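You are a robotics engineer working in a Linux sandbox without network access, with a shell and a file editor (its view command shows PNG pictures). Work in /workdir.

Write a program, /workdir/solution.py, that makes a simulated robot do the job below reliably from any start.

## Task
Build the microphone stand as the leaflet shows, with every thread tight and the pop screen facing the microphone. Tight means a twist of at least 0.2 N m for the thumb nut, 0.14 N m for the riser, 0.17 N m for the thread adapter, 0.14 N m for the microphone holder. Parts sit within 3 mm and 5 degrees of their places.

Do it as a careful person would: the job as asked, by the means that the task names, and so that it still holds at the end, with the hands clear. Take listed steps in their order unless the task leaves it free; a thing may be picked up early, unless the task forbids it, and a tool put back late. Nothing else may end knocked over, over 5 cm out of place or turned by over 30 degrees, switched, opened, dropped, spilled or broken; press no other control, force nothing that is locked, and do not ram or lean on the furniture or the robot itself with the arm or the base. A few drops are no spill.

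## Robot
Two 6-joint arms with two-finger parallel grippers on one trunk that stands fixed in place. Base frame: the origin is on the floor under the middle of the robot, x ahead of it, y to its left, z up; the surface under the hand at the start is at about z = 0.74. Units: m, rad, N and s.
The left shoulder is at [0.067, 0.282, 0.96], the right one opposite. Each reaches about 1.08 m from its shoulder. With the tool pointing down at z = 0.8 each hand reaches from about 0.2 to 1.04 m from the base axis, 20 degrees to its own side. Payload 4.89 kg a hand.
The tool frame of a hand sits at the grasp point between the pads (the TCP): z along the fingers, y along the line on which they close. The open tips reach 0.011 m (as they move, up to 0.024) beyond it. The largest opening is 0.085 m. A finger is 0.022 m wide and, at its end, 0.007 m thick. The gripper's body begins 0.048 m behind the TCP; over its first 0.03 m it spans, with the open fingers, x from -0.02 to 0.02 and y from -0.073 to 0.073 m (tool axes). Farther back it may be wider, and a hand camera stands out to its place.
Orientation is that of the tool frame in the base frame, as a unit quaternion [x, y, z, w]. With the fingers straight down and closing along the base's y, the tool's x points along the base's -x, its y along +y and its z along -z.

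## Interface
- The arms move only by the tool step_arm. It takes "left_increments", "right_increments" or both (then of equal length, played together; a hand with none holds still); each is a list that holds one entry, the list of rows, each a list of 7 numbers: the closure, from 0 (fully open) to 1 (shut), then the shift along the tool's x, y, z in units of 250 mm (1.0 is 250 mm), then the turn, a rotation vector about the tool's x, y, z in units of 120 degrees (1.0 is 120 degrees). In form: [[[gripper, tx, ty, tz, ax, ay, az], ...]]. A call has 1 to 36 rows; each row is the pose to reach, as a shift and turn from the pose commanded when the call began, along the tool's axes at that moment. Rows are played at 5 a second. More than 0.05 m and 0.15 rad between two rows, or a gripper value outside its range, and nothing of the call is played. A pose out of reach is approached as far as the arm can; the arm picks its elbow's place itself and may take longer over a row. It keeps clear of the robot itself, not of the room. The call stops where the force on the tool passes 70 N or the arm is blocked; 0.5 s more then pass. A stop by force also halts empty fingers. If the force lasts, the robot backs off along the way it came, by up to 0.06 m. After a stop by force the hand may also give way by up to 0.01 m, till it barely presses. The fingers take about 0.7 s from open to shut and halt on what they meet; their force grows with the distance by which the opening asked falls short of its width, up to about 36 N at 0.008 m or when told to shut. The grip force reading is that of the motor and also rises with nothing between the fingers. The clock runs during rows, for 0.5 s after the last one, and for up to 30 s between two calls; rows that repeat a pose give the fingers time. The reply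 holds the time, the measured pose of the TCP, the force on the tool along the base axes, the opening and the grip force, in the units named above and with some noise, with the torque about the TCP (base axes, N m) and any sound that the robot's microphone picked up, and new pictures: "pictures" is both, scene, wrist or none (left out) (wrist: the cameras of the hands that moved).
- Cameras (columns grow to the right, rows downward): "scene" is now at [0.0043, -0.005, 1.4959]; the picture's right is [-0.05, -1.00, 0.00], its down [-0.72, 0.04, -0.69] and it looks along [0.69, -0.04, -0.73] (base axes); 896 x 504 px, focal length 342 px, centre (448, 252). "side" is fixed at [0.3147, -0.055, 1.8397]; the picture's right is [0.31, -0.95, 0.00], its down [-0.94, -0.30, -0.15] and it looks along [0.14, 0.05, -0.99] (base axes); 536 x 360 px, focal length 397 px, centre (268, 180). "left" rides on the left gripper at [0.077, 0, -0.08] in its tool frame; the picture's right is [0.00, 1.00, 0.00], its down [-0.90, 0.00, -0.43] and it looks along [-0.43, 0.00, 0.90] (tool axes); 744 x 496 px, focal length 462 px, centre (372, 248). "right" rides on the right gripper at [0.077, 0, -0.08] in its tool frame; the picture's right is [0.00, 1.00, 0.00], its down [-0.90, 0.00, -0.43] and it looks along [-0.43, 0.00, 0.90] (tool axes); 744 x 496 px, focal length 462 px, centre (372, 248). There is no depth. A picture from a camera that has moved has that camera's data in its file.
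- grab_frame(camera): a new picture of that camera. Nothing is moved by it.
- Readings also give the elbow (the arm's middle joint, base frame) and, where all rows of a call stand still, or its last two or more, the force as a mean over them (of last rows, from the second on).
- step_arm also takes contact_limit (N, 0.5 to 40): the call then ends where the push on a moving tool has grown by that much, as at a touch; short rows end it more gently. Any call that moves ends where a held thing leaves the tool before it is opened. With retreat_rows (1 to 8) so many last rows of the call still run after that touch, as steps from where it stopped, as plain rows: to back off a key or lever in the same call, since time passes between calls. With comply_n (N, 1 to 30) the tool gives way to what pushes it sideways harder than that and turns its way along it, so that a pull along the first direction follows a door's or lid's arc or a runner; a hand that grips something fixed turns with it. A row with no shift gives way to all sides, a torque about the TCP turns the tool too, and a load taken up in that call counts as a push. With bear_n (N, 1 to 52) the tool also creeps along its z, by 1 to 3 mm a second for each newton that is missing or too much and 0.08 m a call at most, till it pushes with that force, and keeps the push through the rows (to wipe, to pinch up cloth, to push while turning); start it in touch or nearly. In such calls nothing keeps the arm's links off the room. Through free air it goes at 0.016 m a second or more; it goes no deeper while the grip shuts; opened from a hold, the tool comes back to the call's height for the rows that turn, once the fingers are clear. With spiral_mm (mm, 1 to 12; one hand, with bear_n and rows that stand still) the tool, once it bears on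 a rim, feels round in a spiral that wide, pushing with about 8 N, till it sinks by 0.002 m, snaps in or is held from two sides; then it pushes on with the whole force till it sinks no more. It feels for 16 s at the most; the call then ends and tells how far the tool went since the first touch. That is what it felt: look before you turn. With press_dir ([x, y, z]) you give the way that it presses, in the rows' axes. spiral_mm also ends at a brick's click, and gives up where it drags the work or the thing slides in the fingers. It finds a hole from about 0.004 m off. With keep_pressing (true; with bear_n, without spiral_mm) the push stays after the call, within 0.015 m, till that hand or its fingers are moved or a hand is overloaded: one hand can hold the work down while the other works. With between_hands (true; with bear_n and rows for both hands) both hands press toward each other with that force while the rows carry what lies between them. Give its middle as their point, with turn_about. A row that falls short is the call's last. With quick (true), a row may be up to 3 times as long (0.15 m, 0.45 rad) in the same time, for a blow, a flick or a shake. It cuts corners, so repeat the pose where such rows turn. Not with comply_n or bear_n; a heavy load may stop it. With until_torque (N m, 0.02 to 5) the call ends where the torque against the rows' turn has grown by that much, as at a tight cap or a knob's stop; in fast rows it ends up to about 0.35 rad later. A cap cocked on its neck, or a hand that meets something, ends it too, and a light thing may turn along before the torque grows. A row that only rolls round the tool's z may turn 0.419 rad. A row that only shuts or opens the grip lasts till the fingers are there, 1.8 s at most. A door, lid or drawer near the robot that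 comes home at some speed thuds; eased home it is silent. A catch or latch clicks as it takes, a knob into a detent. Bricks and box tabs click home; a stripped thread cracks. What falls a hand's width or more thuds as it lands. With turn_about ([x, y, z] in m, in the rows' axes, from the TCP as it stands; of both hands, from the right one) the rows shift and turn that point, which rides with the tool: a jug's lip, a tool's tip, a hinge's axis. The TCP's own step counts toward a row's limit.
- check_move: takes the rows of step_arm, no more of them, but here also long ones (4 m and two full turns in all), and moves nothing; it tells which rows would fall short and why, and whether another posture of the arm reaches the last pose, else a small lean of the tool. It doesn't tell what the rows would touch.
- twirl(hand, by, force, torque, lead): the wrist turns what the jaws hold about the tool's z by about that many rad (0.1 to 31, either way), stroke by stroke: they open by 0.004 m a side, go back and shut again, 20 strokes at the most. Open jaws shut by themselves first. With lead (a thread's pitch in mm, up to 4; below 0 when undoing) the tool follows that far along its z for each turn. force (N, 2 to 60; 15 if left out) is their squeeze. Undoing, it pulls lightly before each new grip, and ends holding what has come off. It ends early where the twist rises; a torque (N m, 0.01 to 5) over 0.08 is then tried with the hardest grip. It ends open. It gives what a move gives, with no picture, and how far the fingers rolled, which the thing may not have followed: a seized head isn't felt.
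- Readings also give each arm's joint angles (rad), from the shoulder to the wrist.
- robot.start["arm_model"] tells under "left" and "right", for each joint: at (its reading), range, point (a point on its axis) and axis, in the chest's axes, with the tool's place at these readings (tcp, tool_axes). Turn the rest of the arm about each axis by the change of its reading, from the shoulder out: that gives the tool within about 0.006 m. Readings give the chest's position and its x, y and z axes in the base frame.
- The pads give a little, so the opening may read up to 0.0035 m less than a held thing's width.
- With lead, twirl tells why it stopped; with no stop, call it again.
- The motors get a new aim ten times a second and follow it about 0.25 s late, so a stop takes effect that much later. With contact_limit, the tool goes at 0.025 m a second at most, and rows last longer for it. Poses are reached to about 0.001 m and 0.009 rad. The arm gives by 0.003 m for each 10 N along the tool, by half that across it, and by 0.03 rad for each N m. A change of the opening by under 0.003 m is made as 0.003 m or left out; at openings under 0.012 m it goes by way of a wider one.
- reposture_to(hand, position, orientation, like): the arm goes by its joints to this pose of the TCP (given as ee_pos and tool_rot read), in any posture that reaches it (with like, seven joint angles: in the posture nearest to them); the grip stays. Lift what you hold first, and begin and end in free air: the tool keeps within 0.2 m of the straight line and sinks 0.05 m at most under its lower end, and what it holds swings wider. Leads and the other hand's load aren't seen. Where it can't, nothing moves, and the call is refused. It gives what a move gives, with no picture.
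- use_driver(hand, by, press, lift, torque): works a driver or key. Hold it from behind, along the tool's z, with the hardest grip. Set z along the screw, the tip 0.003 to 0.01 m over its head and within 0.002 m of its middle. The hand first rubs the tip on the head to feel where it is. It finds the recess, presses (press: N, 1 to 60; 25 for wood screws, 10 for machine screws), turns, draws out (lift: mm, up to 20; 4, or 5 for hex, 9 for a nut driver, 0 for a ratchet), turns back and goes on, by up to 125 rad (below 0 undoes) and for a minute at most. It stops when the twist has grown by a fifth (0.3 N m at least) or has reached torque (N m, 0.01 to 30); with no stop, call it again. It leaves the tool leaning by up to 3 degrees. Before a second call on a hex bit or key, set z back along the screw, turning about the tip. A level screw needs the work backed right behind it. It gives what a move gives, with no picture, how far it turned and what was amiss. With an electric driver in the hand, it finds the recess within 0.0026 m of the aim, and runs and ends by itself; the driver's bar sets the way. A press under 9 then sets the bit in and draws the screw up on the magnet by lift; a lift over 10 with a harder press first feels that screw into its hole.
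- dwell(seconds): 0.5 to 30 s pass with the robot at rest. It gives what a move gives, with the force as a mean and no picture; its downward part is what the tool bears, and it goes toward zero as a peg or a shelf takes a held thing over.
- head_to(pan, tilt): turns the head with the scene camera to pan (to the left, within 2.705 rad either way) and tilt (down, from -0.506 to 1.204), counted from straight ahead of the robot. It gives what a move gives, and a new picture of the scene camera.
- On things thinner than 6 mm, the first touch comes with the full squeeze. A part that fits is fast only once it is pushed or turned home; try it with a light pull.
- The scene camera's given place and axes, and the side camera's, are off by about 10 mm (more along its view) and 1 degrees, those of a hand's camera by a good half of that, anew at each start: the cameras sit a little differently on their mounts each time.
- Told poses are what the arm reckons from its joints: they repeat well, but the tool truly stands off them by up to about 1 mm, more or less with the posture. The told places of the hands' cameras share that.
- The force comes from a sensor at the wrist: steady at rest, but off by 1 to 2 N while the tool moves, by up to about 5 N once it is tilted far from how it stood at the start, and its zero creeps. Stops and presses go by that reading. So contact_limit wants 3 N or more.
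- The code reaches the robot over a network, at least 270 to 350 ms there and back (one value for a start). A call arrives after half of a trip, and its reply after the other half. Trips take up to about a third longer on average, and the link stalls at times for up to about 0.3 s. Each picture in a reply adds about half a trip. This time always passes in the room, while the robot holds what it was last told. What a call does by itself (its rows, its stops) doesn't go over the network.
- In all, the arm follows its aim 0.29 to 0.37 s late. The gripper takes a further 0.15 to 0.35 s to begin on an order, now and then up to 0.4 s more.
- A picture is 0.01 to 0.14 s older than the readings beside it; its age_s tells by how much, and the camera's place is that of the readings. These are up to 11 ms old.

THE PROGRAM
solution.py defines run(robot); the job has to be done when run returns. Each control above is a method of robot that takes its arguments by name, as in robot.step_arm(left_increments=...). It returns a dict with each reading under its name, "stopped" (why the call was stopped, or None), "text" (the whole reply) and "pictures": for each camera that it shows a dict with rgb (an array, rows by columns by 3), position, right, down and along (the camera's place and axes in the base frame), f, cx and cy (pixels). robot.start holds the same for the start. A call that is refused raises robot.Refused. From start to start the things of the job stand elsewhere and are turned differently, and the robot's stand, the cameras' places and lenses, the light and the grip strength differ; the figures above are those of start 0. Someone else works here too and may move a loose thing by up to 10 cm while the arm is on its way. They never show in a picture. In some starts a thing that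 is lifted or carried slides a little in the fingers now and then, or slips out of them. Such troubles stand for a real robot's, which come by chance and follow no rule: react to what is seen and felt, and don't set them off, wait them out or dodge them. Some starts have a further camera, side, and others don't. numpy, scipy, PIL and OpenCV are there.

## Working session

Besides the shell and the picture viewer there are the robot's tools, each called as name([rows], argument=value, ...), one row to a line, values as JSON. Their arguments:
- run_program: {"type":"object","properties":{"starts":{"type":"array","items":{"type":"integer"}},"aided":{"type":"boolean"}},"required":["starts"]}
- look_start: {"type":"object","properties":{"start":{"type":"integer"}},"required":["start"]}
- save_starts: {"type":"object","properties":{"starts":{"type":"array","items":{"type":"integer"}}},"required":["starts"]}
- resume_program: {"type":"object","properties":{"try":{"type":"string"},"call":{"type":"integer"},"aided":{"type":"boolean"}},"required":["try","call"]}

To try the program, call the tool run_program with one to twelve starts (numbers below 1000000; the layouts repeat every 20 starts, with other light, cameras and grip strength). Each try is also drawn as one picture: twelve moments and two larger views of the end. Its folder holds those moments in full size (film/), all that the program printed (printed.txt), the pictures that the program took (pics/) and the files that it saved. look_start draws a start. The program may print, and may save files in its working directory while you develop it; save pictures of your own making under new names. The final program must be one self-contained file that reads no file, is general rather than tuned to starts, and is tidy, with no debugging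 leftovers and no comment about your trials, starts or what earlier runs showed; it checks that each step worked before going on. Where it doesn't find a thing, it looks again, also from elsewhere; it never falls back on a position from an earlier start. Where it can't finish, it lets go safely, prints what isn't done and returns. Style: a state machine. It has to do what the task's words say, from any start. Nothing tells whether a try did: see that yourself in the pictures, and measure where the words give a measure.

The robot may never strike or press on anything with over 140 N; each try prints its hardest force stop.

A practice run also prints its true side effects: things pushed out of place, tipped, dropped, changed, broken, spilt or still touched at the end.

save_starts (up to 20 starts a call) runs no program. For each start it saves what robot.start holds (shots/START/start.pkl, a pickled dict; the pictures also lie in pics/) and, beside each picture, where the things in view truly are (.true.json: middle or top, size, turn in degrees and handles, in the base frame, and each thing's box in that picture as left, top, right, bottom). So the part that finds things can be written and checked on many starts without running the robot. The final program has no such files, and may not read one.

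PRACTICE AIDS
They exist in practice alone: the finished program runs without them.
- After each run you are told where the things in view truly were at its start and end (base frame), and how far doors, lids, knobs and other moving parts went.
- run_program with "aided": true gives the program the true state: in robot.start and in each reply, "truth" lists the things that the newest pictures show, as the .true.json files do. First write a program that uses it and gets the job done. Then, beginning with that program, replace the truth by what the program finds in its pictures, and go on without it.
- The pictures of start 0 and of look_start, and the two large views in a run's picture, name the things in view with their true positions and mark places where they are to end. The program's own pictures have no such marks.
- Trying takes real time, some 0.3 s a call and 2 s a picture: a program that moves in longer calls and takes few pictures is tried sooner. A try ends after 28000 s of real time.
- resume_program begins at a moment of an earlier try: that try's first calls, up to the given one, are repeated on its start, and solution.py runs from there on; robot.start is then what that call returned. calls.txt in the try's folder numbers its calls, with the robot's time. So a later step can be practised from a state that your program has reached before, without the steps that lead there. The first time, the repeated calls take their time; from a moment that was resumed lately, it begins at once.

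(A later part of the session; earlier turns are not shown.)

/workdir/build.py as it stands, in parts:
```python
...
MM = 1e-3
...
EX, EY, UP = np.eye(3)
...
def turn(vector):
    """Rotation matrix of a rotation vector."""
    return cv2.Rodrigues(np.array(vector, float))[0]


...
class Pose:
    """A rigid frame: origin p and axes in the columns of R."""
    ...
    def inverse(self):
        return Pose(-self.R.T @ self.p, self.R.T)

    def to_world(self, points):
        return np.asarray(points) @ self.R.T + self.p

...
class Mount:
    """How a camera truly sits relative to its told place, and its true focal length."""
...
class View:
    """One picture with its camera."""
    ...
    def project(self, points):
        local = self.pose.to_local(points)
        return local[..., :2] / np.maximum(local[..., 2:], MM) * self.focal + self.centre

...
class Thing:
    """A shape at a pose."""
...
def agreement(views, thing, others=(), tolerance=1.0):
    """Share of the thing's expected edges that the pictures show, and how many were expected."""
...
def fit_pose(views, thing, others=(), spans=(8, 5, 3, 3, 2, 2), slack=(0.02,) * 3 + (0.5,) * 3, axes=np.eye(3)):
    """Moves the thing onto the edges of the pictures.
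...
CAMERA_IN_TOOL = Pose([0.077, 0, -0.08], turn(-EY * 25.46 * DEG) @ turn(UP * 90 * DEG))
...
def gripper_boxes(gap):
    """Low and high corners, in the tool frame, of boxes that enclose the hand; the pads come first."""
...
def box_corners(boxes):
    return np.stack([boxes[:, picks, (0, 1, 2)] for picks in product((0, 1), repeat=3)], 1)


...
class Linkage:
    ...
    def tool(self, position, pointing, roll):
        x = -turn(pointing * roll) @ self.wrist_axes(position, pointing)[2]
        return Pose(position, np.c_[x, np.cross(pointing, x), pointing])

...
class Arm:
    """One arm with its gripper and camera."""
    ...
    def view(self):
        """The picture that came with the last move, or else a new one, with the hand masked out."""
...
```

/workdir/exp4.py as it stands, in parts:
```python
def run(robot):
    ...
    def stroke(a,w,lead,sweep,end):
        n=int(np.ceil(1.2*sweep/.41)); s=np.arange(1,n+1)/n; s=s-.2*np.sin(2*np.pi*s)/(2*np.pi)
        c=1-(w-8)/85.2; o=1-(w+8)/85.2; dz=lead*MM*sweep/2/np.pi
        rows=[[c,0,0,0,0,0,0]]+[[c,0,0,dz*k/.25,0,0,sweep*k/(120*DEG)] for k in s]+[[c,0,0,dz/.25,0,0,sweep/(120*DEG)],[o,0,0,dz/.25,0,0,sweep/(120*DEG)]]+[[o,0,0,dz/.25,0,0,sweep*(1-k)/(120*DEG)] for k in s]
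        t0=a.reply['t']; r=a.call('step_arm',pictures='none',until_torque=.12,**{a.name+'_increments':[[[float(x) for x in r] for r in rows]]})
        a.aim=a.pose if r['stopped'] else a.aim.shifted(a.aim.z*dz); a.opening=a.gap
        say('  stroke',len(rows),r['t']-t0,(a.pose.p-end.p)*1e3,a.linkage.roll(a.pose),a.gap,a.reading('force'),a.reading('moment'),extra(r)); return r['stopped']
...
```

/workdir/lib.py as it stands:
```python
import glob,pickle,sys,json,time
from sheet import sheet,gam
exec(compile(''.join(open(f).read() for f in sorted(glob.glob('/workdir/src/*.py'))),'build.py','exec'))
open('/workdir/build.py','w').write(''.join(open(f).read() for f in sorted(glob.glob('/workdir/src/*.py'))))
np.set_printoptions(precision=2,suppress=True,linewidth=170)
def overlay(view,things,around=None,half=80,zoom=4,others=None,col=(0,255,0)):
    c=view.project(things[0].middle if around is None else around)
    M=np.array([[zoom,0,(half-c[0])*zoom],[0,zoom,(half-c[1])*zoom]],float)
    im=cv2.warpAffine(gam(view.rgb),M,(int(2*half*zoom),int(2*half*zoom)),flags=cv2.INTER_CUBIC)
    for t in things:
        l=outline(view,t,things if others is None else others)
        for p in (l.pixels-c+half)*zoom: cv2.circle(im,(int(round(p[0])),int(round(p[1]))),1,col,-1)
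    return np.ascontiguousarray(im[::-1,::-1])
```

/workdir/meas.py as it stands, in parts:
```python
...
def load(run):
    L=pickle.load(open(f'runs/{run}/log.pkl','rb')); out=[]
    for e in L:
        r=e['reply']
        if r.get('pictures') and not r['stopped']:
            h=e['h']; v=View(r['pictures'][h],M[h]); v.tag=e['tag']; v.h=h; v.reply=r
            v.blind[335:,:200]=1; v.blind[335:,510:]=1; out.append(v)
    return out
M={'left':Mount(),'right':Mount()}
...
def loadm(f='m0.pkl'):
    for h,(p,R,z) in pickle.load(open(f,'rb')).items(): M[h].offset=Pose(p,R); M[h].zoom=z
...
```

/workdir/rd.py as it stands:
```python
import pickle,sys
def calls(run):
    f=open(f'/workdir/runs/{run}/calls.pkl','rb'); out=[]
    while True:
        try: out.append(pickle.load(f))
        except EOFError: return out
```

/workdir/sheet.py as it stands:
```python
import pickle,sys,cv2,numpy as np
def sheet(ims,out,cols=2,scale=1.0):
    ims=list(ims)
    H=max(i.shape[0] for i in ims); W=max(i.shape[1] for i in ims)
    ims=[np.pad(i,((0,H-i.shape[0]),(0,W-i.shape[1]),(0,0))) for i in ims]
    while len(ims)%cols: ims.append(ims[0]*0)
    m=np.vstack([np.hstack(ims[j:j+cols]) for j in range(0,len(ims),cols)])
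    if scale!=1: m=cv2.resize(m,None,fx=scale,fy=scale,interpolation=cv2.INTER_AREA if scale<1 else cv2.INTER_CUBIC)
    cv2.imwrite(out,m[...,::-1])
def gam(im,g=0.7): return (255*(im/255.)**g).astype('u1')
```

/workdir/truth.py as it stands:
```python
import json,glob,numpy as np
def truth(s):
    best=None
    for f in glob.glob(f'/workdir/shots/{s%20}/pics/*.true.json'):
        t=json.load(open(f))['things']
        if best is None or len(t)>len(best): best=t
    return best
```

```bash
cd /workdir; cat runs/010_start0/log.txt; grep -v "real [0-5]\.[0-9]" runs/010_start0/times.txt | head -50
```

```text
nut hover fit [-0.19  0.4   0.  ] (0.8428054832588545, 69.79536607368408) bias [-0.3  -0.02 -0.42]
  grip False 0.027 31.4 [-2.21 -0.08  0.45]
  lifted 0.027 [-0.1, -0.6, -1.4]
  base moved [-0.56 -0.    0.05] -9.64 (0.7991239535740727, 196.45587178284887) in hand [-0.16 -0.34 28.41] [-0.08  1.87 -0.  ] tilt [ 0.01 -0.   -1.  ] (0.69633245651592, 49.16431903252909) gap 0.027
  down True [0.37 0.04 7.56] [-0.4, 0.9, 0.7] stopped in row 5 (left hand): the force on the tool changed by as much as was asked; the commanded pose now lies on the row's line, as far along as the tool got
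  stroke 35 8.3 [0.47 0.24 6.76] -2.509 0.035 [-0.3, 0.4, -0.8] [-0.06, -0.06, 0.01] 
  stroke 35 8.5 [-0.13  0.24  6.06] -2.507 0.035 [-0.8, -0.3, -0.2] [0.04, -0.13, 0.02] 
  stroke 35 8.6 [-0.33  0.14  4.46] -2.507 0.035 [-0.6, 0.0, 0.3] [0.01, -0.09, 0.02] 
  stroke 35 9.0 [-0.23  0.44  3.66] -2.507 0.035 [-0.1, -0.5, -0.7] [0.06, -0.02, 0.01] 
  stroke 35 8.9 [0.17 0.14 2.56] -2.506 0.035 [0.2, -0.5, -0.7] [0.06, 0.03, 0.01] 
  stroke 35 8.8 [-0.33  0.34  1.76] -2.506 0.035 [-0.5, -0.2, -0.2] [0.04, -0.09, 0.01] 
  twirl 558.3 [0.17 0.14 0.66] 0.205 0.04 [-0.3, -0.7, -0.5] [0.11, -0.07, 0.02] fingers rolled: 6.772 | strokes: 4 | stopped: the twist at the wrist rose to the torque asked for
riser hover fit [-0.01  0.52 -0.  ] (0.7576767195026209, 113.3836728352001) bias [ 0.86 -0.05 -0.55]
  grip False 0.022 24.9 [-0.26 -0.06  0.33]
  lifted 0.022 [-0.2, 0.0, -0.5]
  base moved [0.6  0.23 0.07] -9.61 (0.792282266288824, 271.36984273265017) in hand [-0.13 -0.2  38.61] [-0.07  0.06  0.05] tilt [-0.  0. -1.] (0.6059137042689291, 77.56071196274597) gap 0.022
  down True [-0.19  0.59  4.85] [-0.6, 0.3, 1.0] stopped in row 6 (right hand): the force on the tool changed by as much as was asked; the commanded pose now lies on the row's line, as far along as the tool got
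  stroke 35 8.7 [-0.39  0.59  3.95] -2.498 0.031 [0.2, 0.3, -0.2] [-0.04, 0.02, -0.01] 
  stroke 35 9.8 [0.11 0.39 2.65] -2.503 0.03 [0.3, -0.2, 0.0] [0.04, 0.05, -0.01] 
  stroke 35 8.7 [-0.09  0.49  1.65] -2.505 0.03 [0.0, 0.3, 0.0] [-0.05, 0.0, -0.02] 
  stroke 35 9.8 [-0.49  0.19  0.75] -2.503 0.03 [0.2, 0.7, 0.0] [-0.1, 0.04, -0.01] 
  stroke 35 4.2 [-0.49  0.79  0.35] 1.638 0.022 [-0.4, 1.2, 0.0] [-0.04, 0.03, -0.09] stopped in row 15 (right hand): the torque grew by the amount asked; the commanded pose is now the measured one
  twirl 651.0 [-0.49  0.89  0.35] 1.926 0.032 [0.1, 0.3, -0.2] [-0.04, 0.0, 0.0] fingers rolled: 0.14 | strokes: 2 | stopped: the twist at the wrist rose to the torque asked for
collar hover fit [-0.12 -0.03 -0.01] (0.8127765145094784, 79.72265480920993) bias [ 0.66  0.26 -0.54]
  grip False 0.03 28.0 [-0.04  0.26 -0.5 ]
  lifted 0.03 [-0.2, 0.2, -0.7]
  base moved [-0.21 -0.34 -0.49] -9.54 (0.8349158945203788, 297.86040283584407) in hand [ 0.35 -0.07 21.79] [0.35 0.32 0.05] tilt [ 0.    0.01 -1.  ] (0.9719943042132457, 63.425449030740324) gap 0.03
  down False [-0.01 -0.19  0.26] [-0.1, 0.3, 0.2] 
adapter hover fit [-0.02  0.23  0.  ] (0.27926997600468834, 73.01379257099829) bias [ 0.6   0.21 -0.48]
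  grip True 0.022 28.6 [-0.48  0.06  3.95]
  lifted 0.022 [0.3, 0.4, -1.1]
  base moved [0.26 0.2  0.26] -9.59 (0.7847885497404111, 296.62971421915387) in hand [ 1.22 -0.81 33.19] [ 1.02 -0.37  0.01] tilt [-0.01 -0.   -1.  ] (0.24402292422759328, 52.591170671822994) gap 0.022
  down False [1.25 0.63 0.53] [-0.1, 0.2, -0.6] 
  stroke 35 8.4 [ 1.35  0.43 -1.27] -2.499 0.031 [0.0, 0.5, 0.0] [-0.08, 0.0, -0.01] 
  stroke 35 8.7 [ 1.05  0.63 -2.67] -2.497 0.031 [-0.3, 0.1, -0.1] [-0.02, -0.03, -0.01] 
  stroke 35 9.4 [ 1.05  0.33 -3.67] -2.501 0.031 [0.4, 0.4, -0.3] [-0.07, 0.07, 0.0] 
  stroke 35 8.7 [ 0.75  0.53 -5.47] -2.5 0.031 [-0.1, 0.3, -0.3] [-0.04, -0.01, -0.01] 
  twirl 769.5 [ 0.55  0.83 -5.97] 0.196 0.032 [-0.3, 1.0, -0.3] [-0.14, -0.04, 0.0] fingers rolled: 3.316 | strokes: 3 | stopped: the twist at the wrist rose to the torque asked for
holder hover fit [0.06 0.18 0.  ] (0.757846296162723, 136.0381394686451) bias [ 0.73  0.04 -0.57]
  grip False 0.031 28.1 [ 0.91 -0.02  0.7 ]
  lifted 0.031 [-0.2, 0.4, 0.1]
  base moved [ 0.35  0.01 -0.06] -9.58 (0.8064347374926616, 324.4480860451677) in hand [-0.67 -0.1  39.17] [-0.53 -0.9  -0.1 ] tilt [ 0.02  0.   -1.  ] (0.654739512762219, 102.6827341609635) gap 0.031
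  down True [-0.33  0.32  5.05] [-0.6, 1.7, -0.2] stopped in row 7 (right hand): the force on the tool changed by as much as was asked; the commanded pose now lies on the row's line, as far along as the tool got
  stroke 35 8.8 [-0.33  0.42  4.75] -2.506 0.04 [-0.4, 0.4, -0.7] [-0.07, -0.04, -0.02] 
  stroke 35 10.8 [0.27 0.12 4.25] -2.502 0.04 [0.0, 0.3, 0.0] [-0.02, -0.01, -0.01] 
  stroke 35 9.8 [0.37 0.42 3.05] -2.506 0.04 [-0.1, 0.3, -0.4] [-0.05, -0.01, -0.01] 
  stroke 35 9.2 [ 0.47 -0.28  2.15] -2.503 0.04 [-0.4, -0.1, 0.0] [0.01, -0.04, -0.02] 
  stroke 35 4.5 [-1.73  0.72  2.05] 0.504 0.031 [1.1, -0.3, -0.3] [-0.01, 0.04, -0.12] stopped in row 11 (right hand): the torque grew by the amount asked; the commanded pose is now the measured one
  twirl 857.7 [-1.63  0.92  2.15] 0.717 0.047 [-0.1, -0.1, 0.2] [0.0, -0.02, -0.02] fingers rolled: 0.017 | strokes: 2 | stopped: the twist at the wrist rose to the torque asked for
microphone hover fit [ 0.37 -0.18  0.  ] (0.6132856235829427, 91.91917127443543) bias [ 0.4   0.24 -0.3 ]
  grip False 0.034 34.6 [ 0.63 -0.26  0.52]
  lifted 0.034 [0.0, 0.6, -1.4]
  base moved [-0.43  0.03 -0.01] -9.45 (0.7998498077943254, 316.6070901512146) in hand [ 0.91  0.54 89.94] [ 0.1  -0.09  0.05] tilt [-0.   -0.01 -1.  ] (0.7794504504868436, 76.84236738079595) gap 0.034
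  down False [0.23 0.09 0.78] [0.2, 0.5, 1.3] 
    probe -2.0 [0.23 0.09 0.78] [-0.27, 0.24, 5.02] 0.034 
    probe -4.0 [0.33 0.19 0.78] [-0.83, 0.01, 9.25] 0.034 
    probe -6.0 [0.43 0.39 0.78] [-1.53, -0.27, 13.44] 0.034 
    probe -8.0 [0.63 0.59 0.68] [-2.12, -0.65, 17.72] 0.034 
    probe -10.0 [0.33 0.29 0.68] [-0.73, 0.38, 21.4] 0.034 
windscreen hover fit [-0.17  0.02  0.  ] (0.8719004210051983, 86.45476948880366) bias [ 0.56  0.02 -0.24]
  grip False 0.05 17.3 [1.   0.06 0.47]
  lifted 0.05 [-0.1, 0.3, -0.6]
  base moved [ 0.2  -0.01 -0.11] -9.45 (0.760306276507218, 340.3121306484376) in hand [ 0.85 -0.01 33.91] [-0.15 -0.08  0.28] tilt [-0.02 -0.   -1.  ] (0.7256847112248664, 68.02951879437111) gap 0.05
  down True [0.24 0.37 9.3 ] [0.3, 0.2, 0.9] stopped in row 15 (right hand): the force on the tool changed by as much as was asked; the commanded pose now lies on the row's line, as far along as the tool got
    probe 7.304 [0.44 0.47 9.3 ] [0.07, 0.01, 4.16] 0.05 
    probe 5.304 [0.64 0.57 9.3 ] [-0.35, -0.22, 8.41] 0.05 
    probe 3.304 [0.34 0.67 9.1 ] [0.19, -0.87, 12.34] 0.05 
    probe 1.304 [0.54 0.57 7.3 ] [-0.46, 0.12, 13.18] 0.05 
    probe -0.696 [0.54 0.57 5.3 ] [-0.2, 0.3, 12.69] 0.049 
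    probe -2.696 [0.54 0.57 5.2 ] [-0.16, 0.0, 16.4] 0.049 
    probe -4.696 [0.54 0.47 2.  ] [0.12, 0.41, 14.57] 0.049 
    probe -6.696 [0.54 0.57 1.7 ] [-0.15, 0.19, 18.02] 0.049 
    probe -8.696 [0.64 0.57 0.  ] [-0.09, -0.12, 18.94] 0.049 
    probe -10.696 [ 0.64  0.57 -1.8 ] [-0.1, 0.01, 19.09] 0.049 
pop screen hover fit [-0.03 -0.2  -0.  ] (0.8549681208836635, 124.33568809080295) bias [ 0.66  0.14 -0.46]
  grip False 0.006 34.1 [-0.03  0.05  0.41]
  lifted 0.006 [0.5, 0.4, -0.8]
  base moved [-0.25  0.19  0.04] -9.44 (0.7223455533919976, 325.68878087047705) in hand [  1.17  -1.96 234.87] [ 1.45 -0.26  0.01] tilt [-0.    0.01 -1.  ] (0.6649161288690442, 98.98134796151534) gap 0.006
  down True [-0.27  0.24  6.02] [0.2, 0.0, 0.7] stopped in row 9 (right hand): the force on the tool changed by as much as was asked; the commanded pose now lies on the row's line, as far along as the tool got
    probe 4.025 [-0.27  0.24  6.02] [0.12, -0.05, 4.67] 0.006 
    probe 2.025 [-0.07  0.44  6.02] [-0.22, -0.18, 8.8] 0.006 
    probe 0.025 [0.13 0.24 6.02] [-0.52, -0.01, 12.98] 0.006 
    probe -1.975 [-0.07  0.24  6.02] [-0.65, -0.11, 17.19] 0.006 
    probe -3.975 [0.23 0.24 6.02] [-0.39, 0.01, 21.22] 0.006 
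    probe -5.975 [ 0.13 -0.06  6.02] [-0.17, -0.03, 25.67] 0.006 
7 step_arm sim 5.0 real 6.3 think 0.0 pics 1 19:25:10
10 step_arm sim 8.3 real 18.2 think 0.0 pics 0 19:25:35
11 step_arm sim 8.5 real 18.9 think 0.0 pics 0 19:25:54
12 step_arm sim 8.6 real 20.5 think 0.0 pics 0 19:26:14
13 step_arm sim 9.0 real 21.0 think 0.0 pics 0 19:26:35
14 step_arm sim 8.9 real 20.4 think 0.0 pics 0 19:26:55
15 step_arm sim 8.8 real 20.6 think 0.0 pics 0 19:27:16
16 twirl sim 29.7 real 80.3 think 0.0 pics 0 19:28:36
25 step_arm sim 6.0 real 6.9 think 0.0 pics 1 19:29:09
28 step_arm sim 8.7 real 22.8 think 0.0 pics 0 19:29:39
29 step_arm sim 9.8 real 21.2 think 0.0 pics 0 19:30:00
30 step_arm sim 8.7 real 18.0 think 0.0 pics 0 19:30:18
31 step_arm sim 9.8 real 20.9 think 0.0 pics 0 19:30:39
32 step_arm sim 4.2 real 12.5 think 0.0 pics 0 19:30:51
33 twirl sim 12.9 real 31.2 think 0.0 pics 0 19:31:22
36 step_arm sim 7.5 real 6.1 think 0.0 pics 1 19:31:32
41 step_arm sim 4.6 real 6.1 think 0.0 pics 1 19:31:49
43 step_arm sim 2.7 real 6.4 think 0.0 pics 0 19:31:57
48 step_arm sim 2.6 real 6.6 think 0.0 pics 0 19:32:20
51 step_arm sim 5.8 real 7.2 think 0.0 pics 1 19:32:34
54 step_arm sim 8.4 real 18.6 think 0.0 pics 0 19:32:57
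55 step_arm sim 8.7 real 25.3 think 0.0 pics 0 19:33:22
56 step_arm sim 9.4 real 25.0 think 0.0 pics 0 19:33:47
57 step_arm sim 8.7 real 21.5 think 0.0 pics 0 19:34:09
58 twirl sim 18.2 real 53.1 think 0.0 pics 0 19:35:02
66 step_arm sim 5.6 real 6.9 think 0.0 pics 1 19:35:26
69 step_arm sim 8.8 real 29.3 think 0.0 pics 0 19:36:02
70 step_arm sim 10.8 real 34.7 think 0.0 pics 0 19:36:37
71 step_arm sim 9.8 real 36.4 think 0.0 pics 0 19:37:13
72 step_arm sim 9.2 real 29.6 think 0.0 pics 0 19:37:43
73 step_arm sim 4.5 real 18.3 think 0.0 pics 0 19:38:01
74 twirl sim 13.1 real 43.7 think 0.0 pics 0 19:38:45
82 step_arm sim 5.0 real 7.4 think 0.0 pics 1 19:39:16
84 step_arm sim 3.4 real 9.9 think 0.0 pics 0 19:39:28
85 step_arm sim 1.7 real 7.3 think 0.0 pics 0 19:39:35
86 step_arm sim 1.8 real 8.5 think 0.0 pics 0 19:39:43
87 step_arm sim 1.8 real 9.0 think 0.0 pics 0 19:39:52
88 step_arm sim 1.8 real 9.2 think 0.0 pics 0 19:40:02
89 step_arm sim 1.8 real 9.6 think 0.0 pics 0 19:40:11
90 step_arm sim 2.8 real 10.2 think 0.0 pics 0 19:40:21
97 step_arm sim 4.9 real 6.0 think 0.0 pics 1 19:40:42
99 step_arm sim 3.7 real 10.0 think 0.0 pics 0 19:40:54
100 step_arm sim 1.8 real 8.1 think 0.0 pics 0 19:41:02
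101 step_arm sim 1.7 real 7.7 think 0.0 pics 0 19:41:10
102 step_arm sim 1.8 real 8.0 think 0.0 pics 0 19:41:18
103 step_arm sim 1.7 real 8.6 think 0.0 pics 0 19:41:27
104 step_arm sim 2.4 real 13.2 think 0.0 pics 0 19:41:40
105 step_arm sim 1.7 real 8.8 think 0.0 pics 0 19:41:49
106 step_arm sim 1.8 real 8.8 think 0.0 pics 0 19:41:57
107 step_arm sim 1.7 real 8.9 think 0.0 pics 0 19:42:06
```

View /workdir/runs/010_start0/film.png

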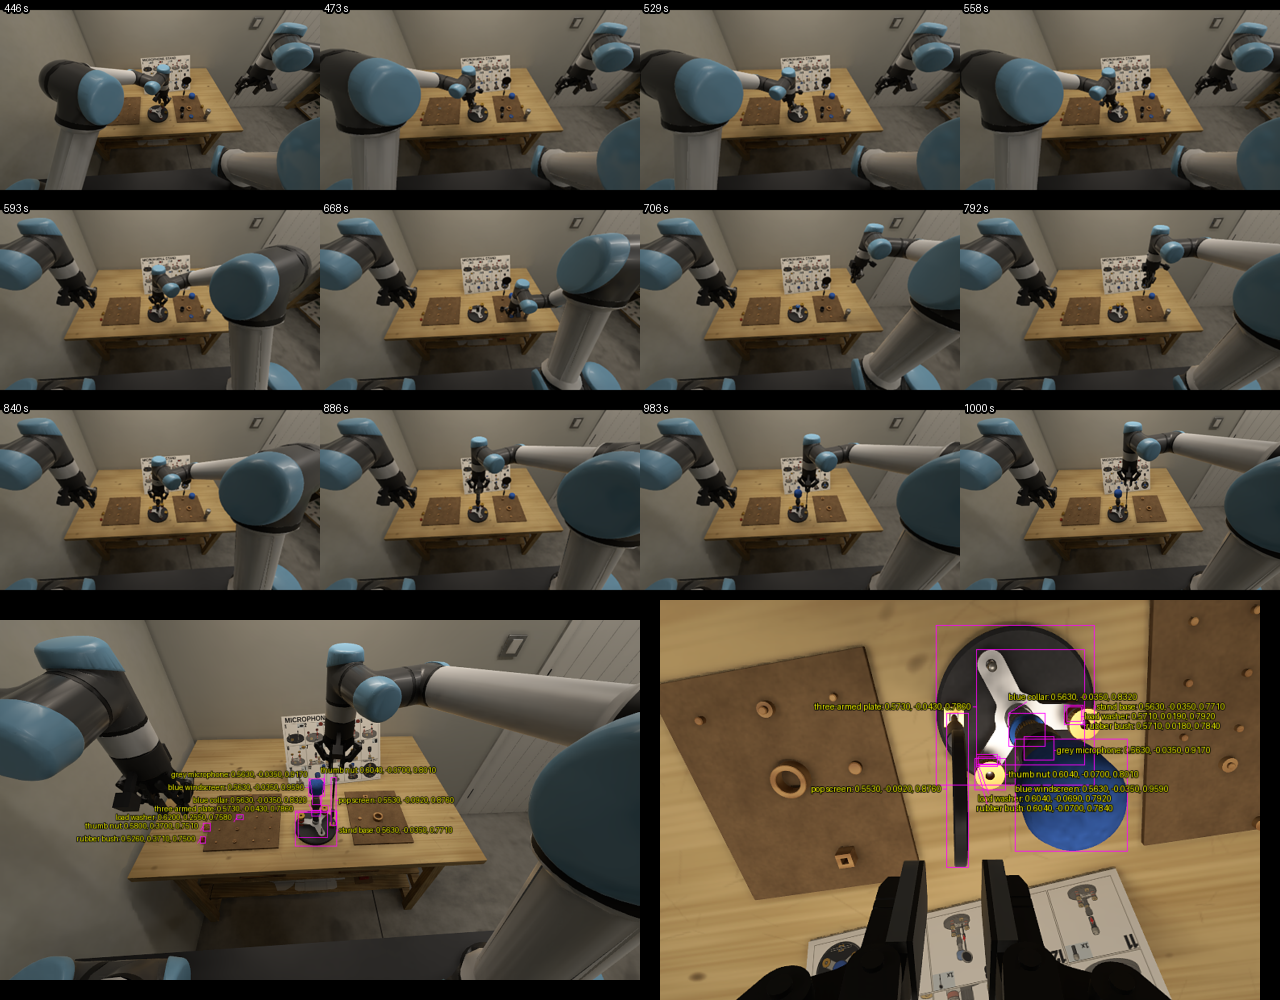

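```bash
cd /workdir && python3 - <<'E'
from rd import *
from sheet import *
C=calls('010_start0')
ims=[(i,gam(p['rgb'][::-1,::-1].copy())) for i,(n,k,r) in enumerate(C) for h,p in (r.get('pictures') or {}).items() if i>0]
print([i for i,_ in ims])
sel=[x for x in ims if x[0]>=44]
out=[]
for i,im in sel:
    im=np.ascontiguousarray(im[:330,170:575]); cv2.putText(im,str(i),(5,20),0,.7,(255,255,0),2); out.append(im)
sheet(out,'v/a.png',4)
E
```

```text
[2, 7, 18, 20, 25, 35, 36, 41, 45, 46, 51, 60, 61, 66, 76, 77, 82, 91, 92, 97, 111, 112, 117, 127]
```

View /workdir/v/a.png

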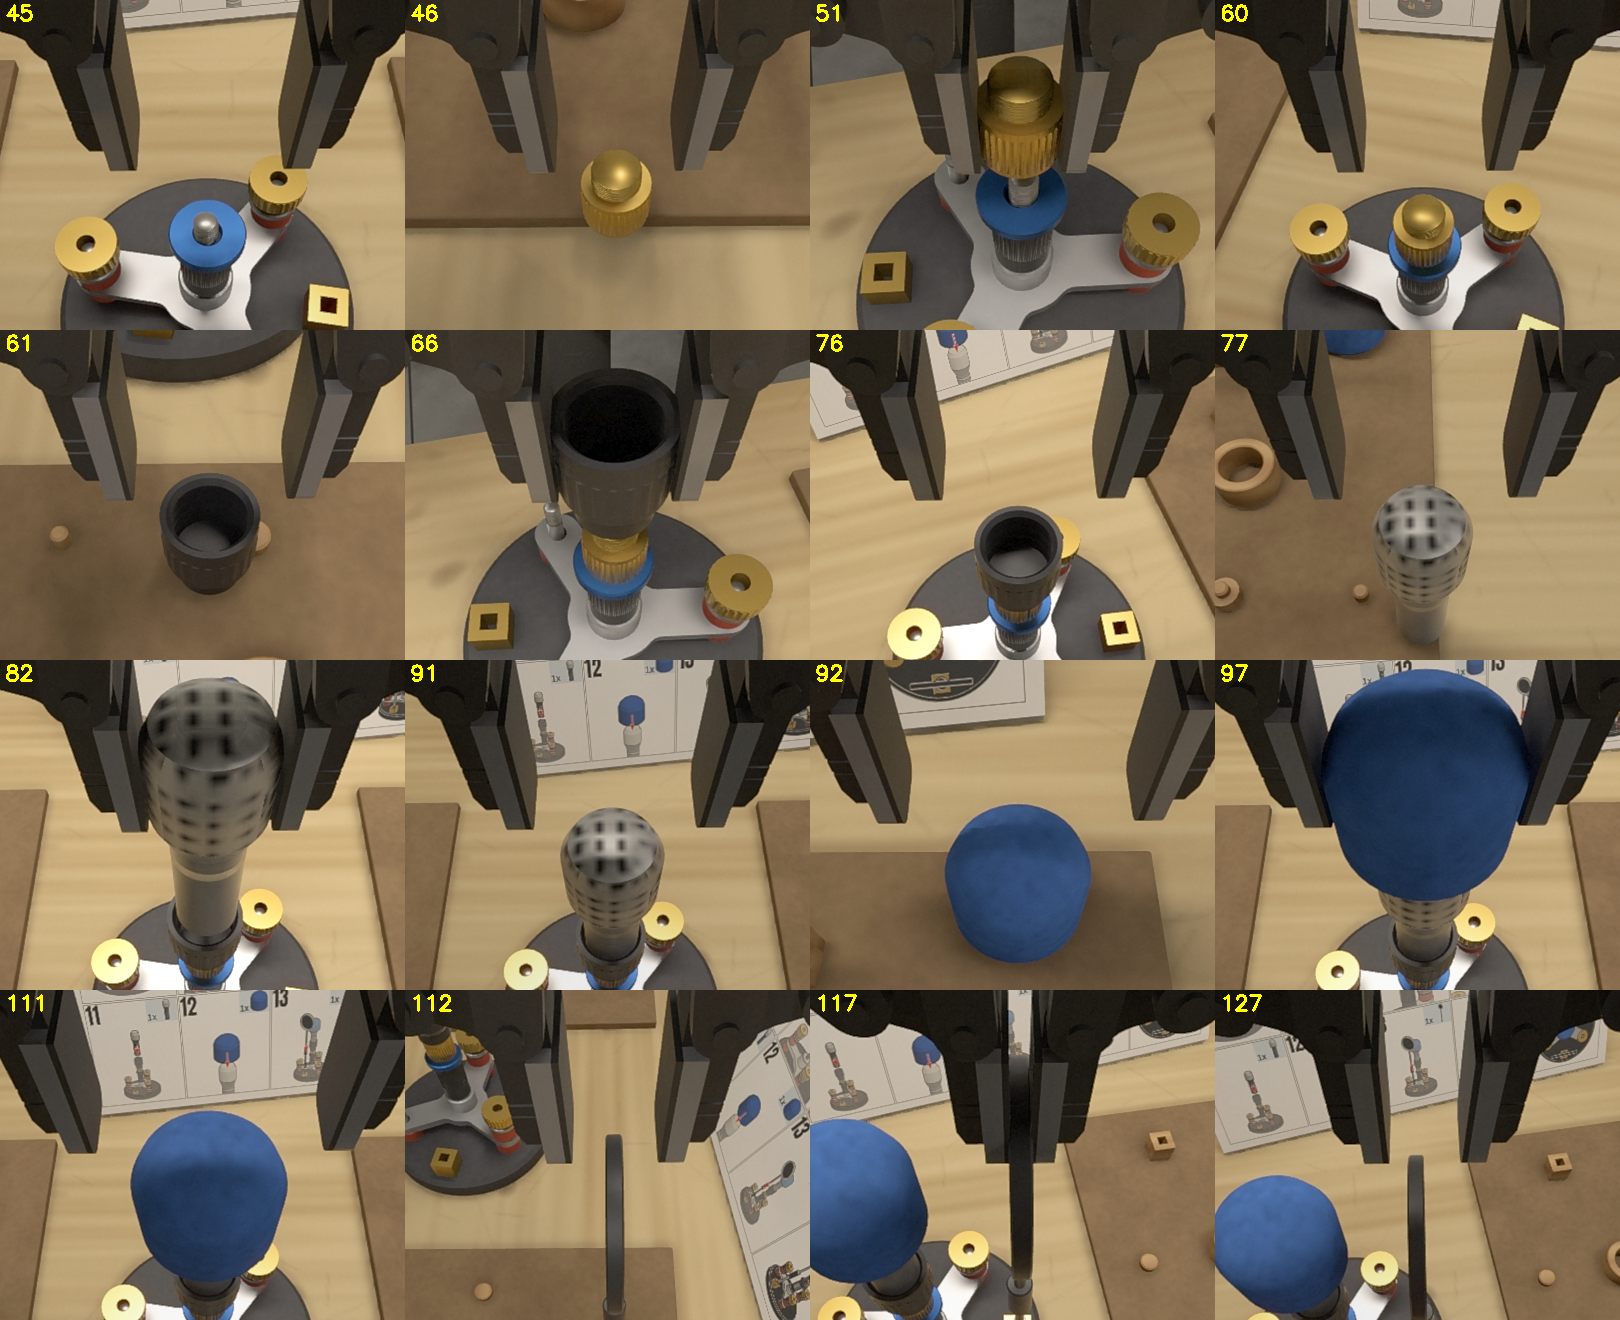

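```bash
cd /workdir && python3 - <<'E'
from meas import *
from rd import *
from truth import *
print([t for t in truth(0) if t['name'] in('pop screen','blue windscreen','grey microphone')])
loadm()
C=calls('010_start0')
def V(i,h):
    r=C[i][2]; v=View(r['pictures'][h],M[h],gap=r[h+'_finger_gap']); v.tool=v.told@CAMERA_IN_TOOL.inverse()
    for corners in box_corners(gripper_boxes(v.gap)[:8]):
        cv2.fillConvexPoly(v.blind, cv2.convexHull(np.round(v.project(v.tool.to_world(corners))).astype(np.int32)), 1)
    return v
ims=[]
for i,h,k,z in [(7,'left','nut',28.4),(25,'right','riser',38.6),(41,'right','collar',21.8),(51,'right','adapter',24.2),(66,'right','holder',39.2),(82,'right','microphone',89.9),(97,'right','windscreen',33.7),(117,'right','pop screen',234.9)]:
    v=V(i,h); t=Thing(k,v.tool@Pose([0,0,z*MM],turn(EX*np.pi)))
    fit_pose([v],t,axes=v.tool.R,spans=(12,8,8,5,5,3,3,2,2),slack=(.004,.001,.004,.01,.1,.05)); r=v.tool.inverse()@t.pose
    print(k,r.p*1e3-[0,0,z],r.z*100,agreement([v],t)); ims.append(overlay(v,[t],around=v.tool.to_world([0,0,.03]),half=140,zoom=1.4))
sheet(ims,'v/a.png',4)
# leaflet
V4=load('004_start0')+load('003_start0'); print([(i,v.tag) for i,v in enumerate(V4)])
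E
```

```text
[{'name': 'grey microphone', 'centre': [0.502, -0.379, 0.798], 'size': [0.034, 0.034, 0.099], 'yaw': 1.0, 'tilt': 0, 'foot_top_z': [0.749, 0.848], 'box': [397, 201, 420, 215]}, {'name': 'blue windscreen', 'centre': [0.721, -0.333, 0.771], 'size': [0.05, 0.05, 0.044], 'yaw': -173.0, 'tilt': 0, 'foot_top_z': [0.749, 0.793]}, {'name': 'pop screen', 'centre': [0.698, -0.25, 0.865], 'size': [0.068, 0.014, 0.232], 'yaw': -90.0, 'tilt': 0, 'foot_top_z': [0.749, 0.981]}]
nut [-0.55 -0.06  0.31] [  3.75   0.01 -99.93] (np.float64(0.8417516434893274), np.float64(54.48908123212669))
riser [-0.76 -0.15  1.27] [ -2.23   0.09 -99.98] (np.float64(0.6651744910278325), np.float64(82.73673026066469))
collar [-0.06 -0.07  0.49] [  1.07   0.11 -99.99] (np.float64(0.9819030723626414), np.float64(66.99478145397916))
adapter [ 0.44 -0.08 -0.19] [ -1.7   -0.01 -99.99] (np.float64(0.8787958791471072), np.float64(49.324868324054826))
holder [-0.57 -0.05 -0.15] [  1.54   0.23 -99.99] (np.float64(0.6546935660911641), np.float64(107.75382502816714))
microphone [0.82 0.45 0.21] [  -0.35   -0.72 -100.  ] (np.float64(0.7774908962203759), np.float64(79.35029565767854))
windscreen [ 1.14 -0.04  0.73] [ -7.74   0.01 -99.7 ] (np.float64(0.8310749115579218), np.float64(70.9569789276533))
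pop screen [ 1.21 -1.89 -0.14] [   0.05    0.84 -100.  ] (np.float64(0.6738811588815115), np.float64(101.32994770084483))
[(0, 'baseL'), (1, 'baseL'), (2, 'baseL'), (3, 'baseL'), (4, 'baseL'), (5, 'baseL'), (6, 'baseL'), (7, 'baseL'), (8, 'partsL'), (9, 'partsL'), (10, 'partsL'), (11, 'partsL'), (12, 'partsL'), (13, 'partsL'), (14, 'partsL'), (15, 'baseR'), (16, 'baseR'), (17, 'baseR'), (18, 'baseR'), (19, 'baseR'), (20, 'baseR'), (21, 'baseR'), (22, 'partsR'), (23, 'partsR'), (24, 'partsR'), (25, 'partsR'), (26, 'partsR'), (27, 'adapter'), (28, 'adapter'), (29, 'adapter'), (30, 'mic'), (31, 'mic'), (32, 'mic'), (33, 'pop'), (34, 'pop'), (35, 'pop'), (36, 'pop'), (37, 'pop'), (38, 'pop'), (39, 'yaw'), (40, 'yaw'), (41, 'yaw'), (42, 'yaw'), (43, 'yaw'), (44, 'yaw'), (45, 'yaw'), (46, 'shift'), (47, 'shift'), (48, 'shift'), (49, 'shift'), (50, 'shift'), (51, 'shift'), (52, 'tilt'), (53, 'tilt'), (54, 'tilt'), (55, 'tilt'), (56, 'grip'), (57, 'grip'), (58, 'grip'), (59, 'grip'), (60, 'grip')]
```

View /workdir/v/a.png

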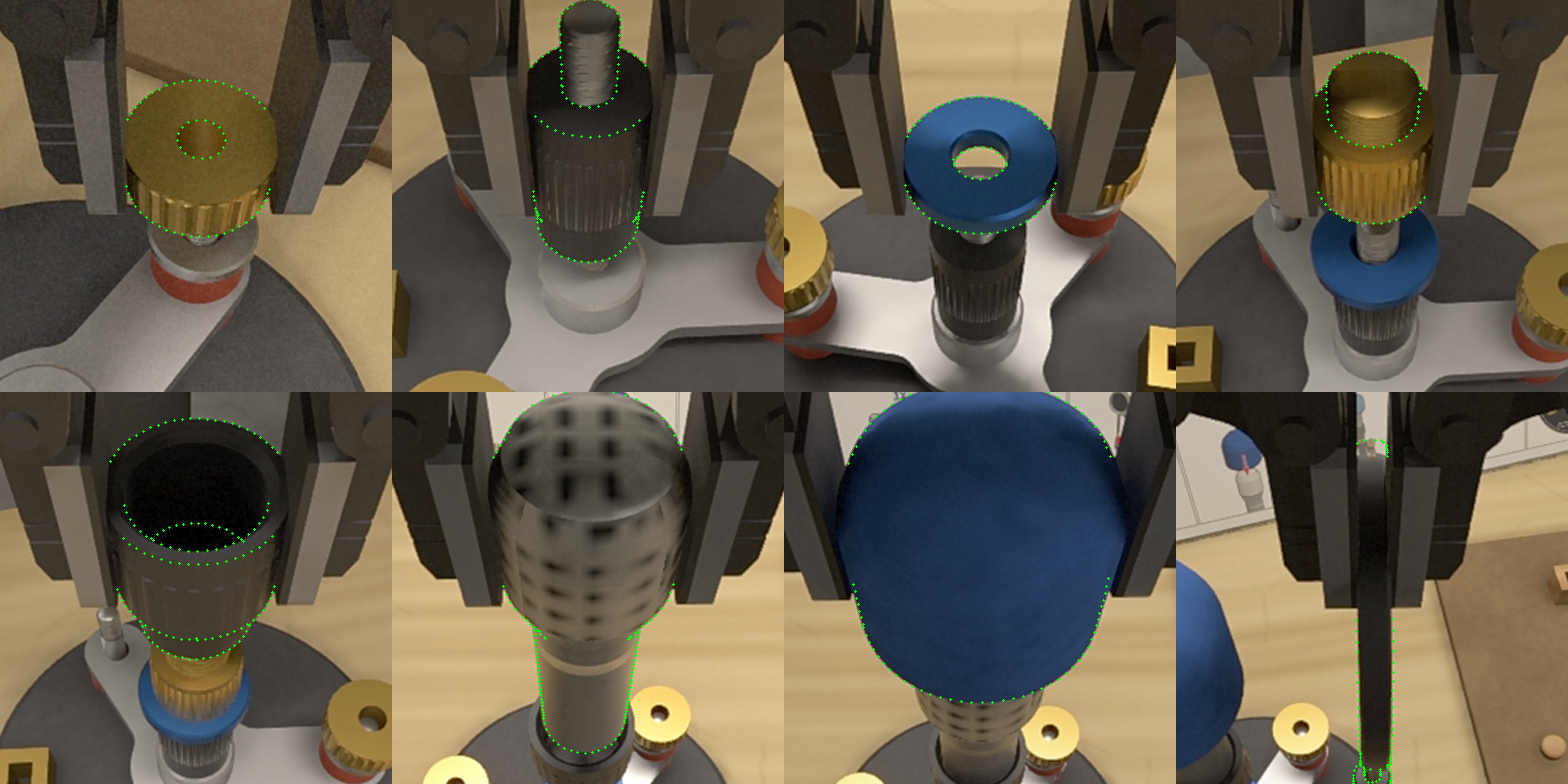

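```bash
cd /workdir && python3 - <<'E'
from meas import *
from rd import *
loadm()
C=calls('010_start0')
ims=[]
for i,box in [(127,(0,130,150,330)),(117,(0,130,330,560)),(111,(0,130,330,600))]:
    im=C[i][2]['pictures']['right']['rgb'][::-1,::-1]
    ims.append(cv2.resize(gam(im[0:150,130:620].copy()),None,fx=3.2,fy=3.2,interpolation=cv2.INTER_CUBIC))
sheet(ims,'v/a.png',1)
E
```

```text
(no output)
```

View /workdir/v/a.png

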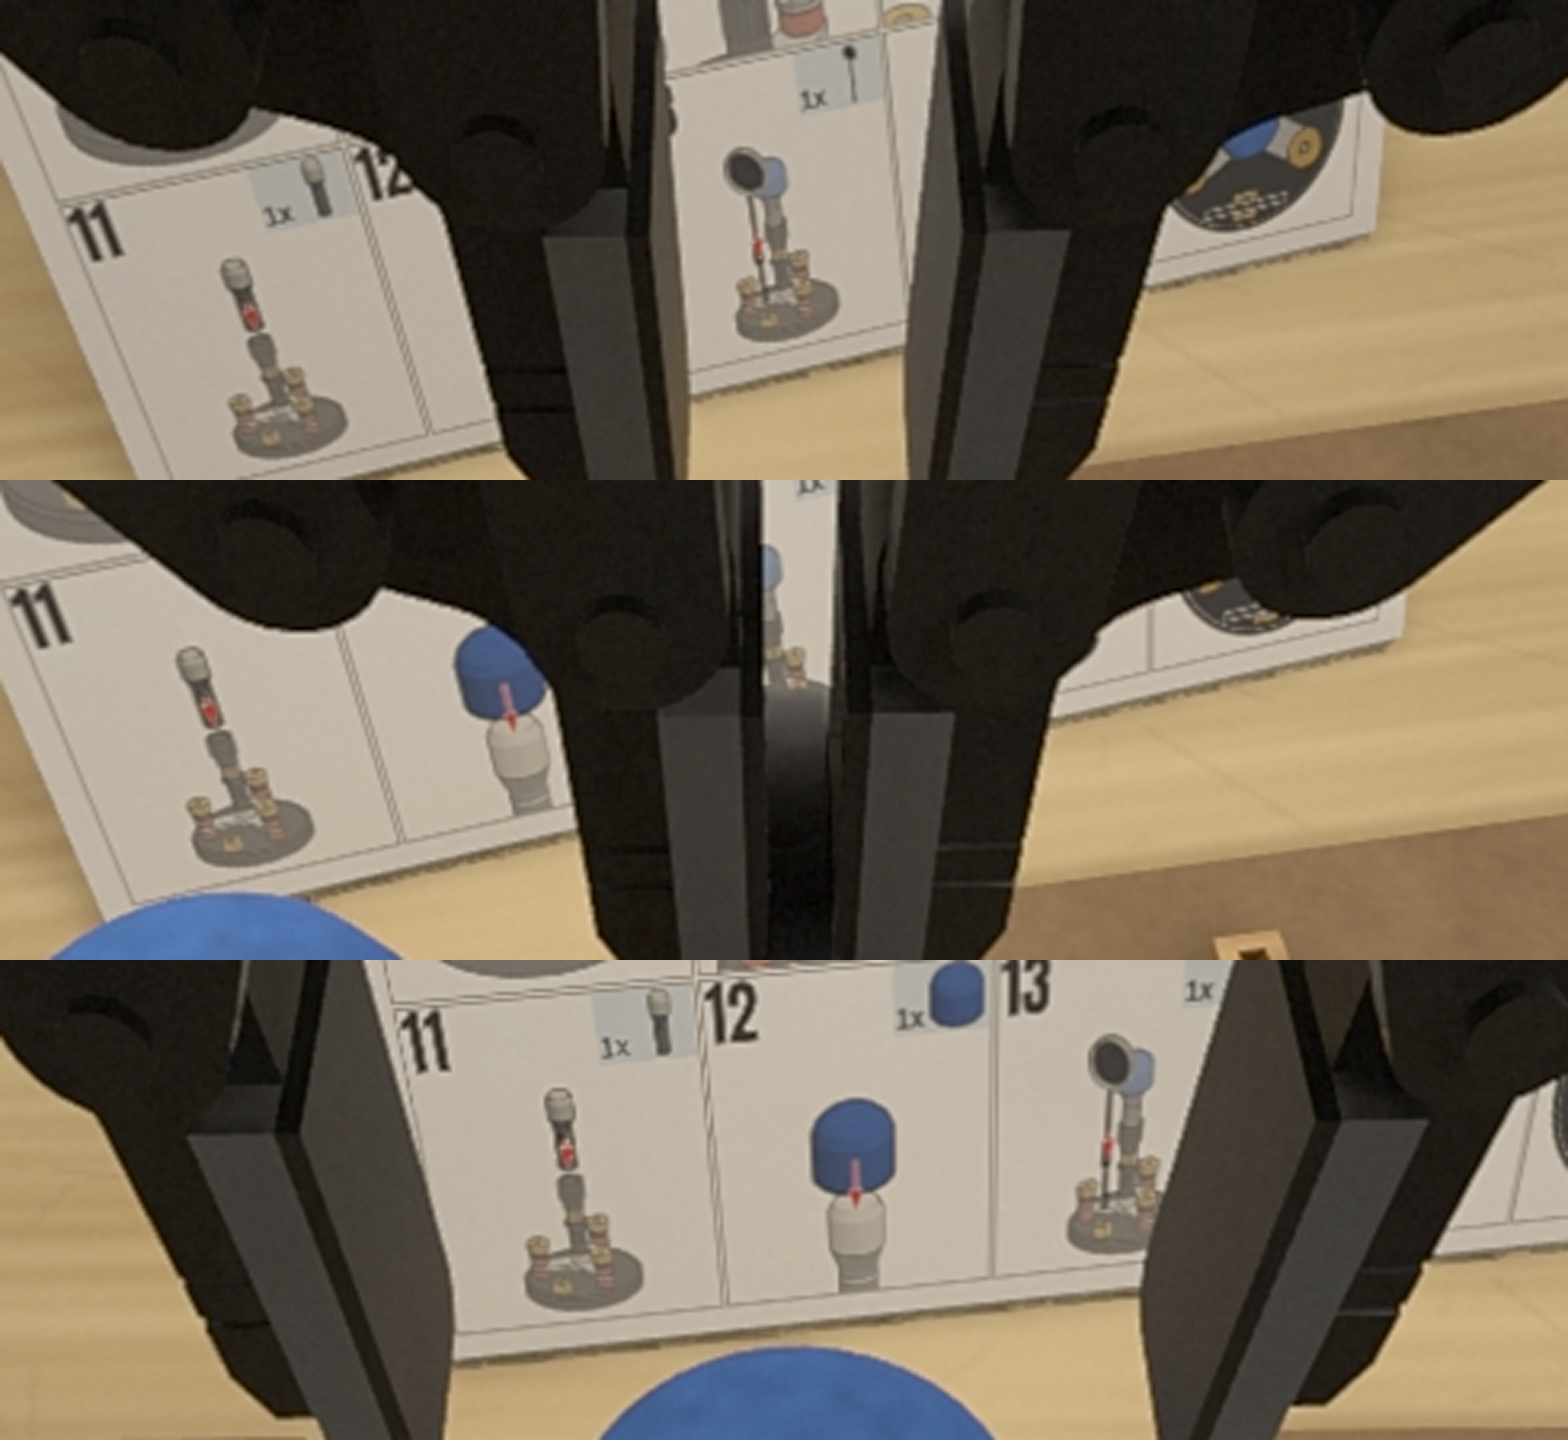

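```bash
cd /workdir && cat > data.py <<'E'
from lib import *
from rd import calls
from truth import truth
def dataset(s):
    C=calls(f'{"007" if s<10 else "008"}_start{s}'); M={'left':Mount(),'right':Mount()}; V={'left':[],'right':[]}
    for n,k,r in C[1:]:
        for h,p in (r.get('pictures') or {}).items():
            a=Arm.__new__(Arm); a.name=h; a.reply=r; a.mount=M[h]; V[h].append(a.view())
    return C[0][2],V
E
python3 - <<'E'
from data import *
st,V=dataset(5)
sheet([gam(v.rgb[::-1,::-1].copy(),.8) for v in (V['left'][0],V['right'][0],V['left'][1],V['left'][2],V['left'][3],V['left'][5],V['left'][6],V['left'][7],V['right'][5],V['right'][6],V['right'][7],V['right'][4])],'v/a.png',3,.7)
sheet([dataset(s)[1]['left'][0].rgb[::-1,::-1] for s in range(20)],'v/b.png',4,.55)
E
```

```text
(no output)
```

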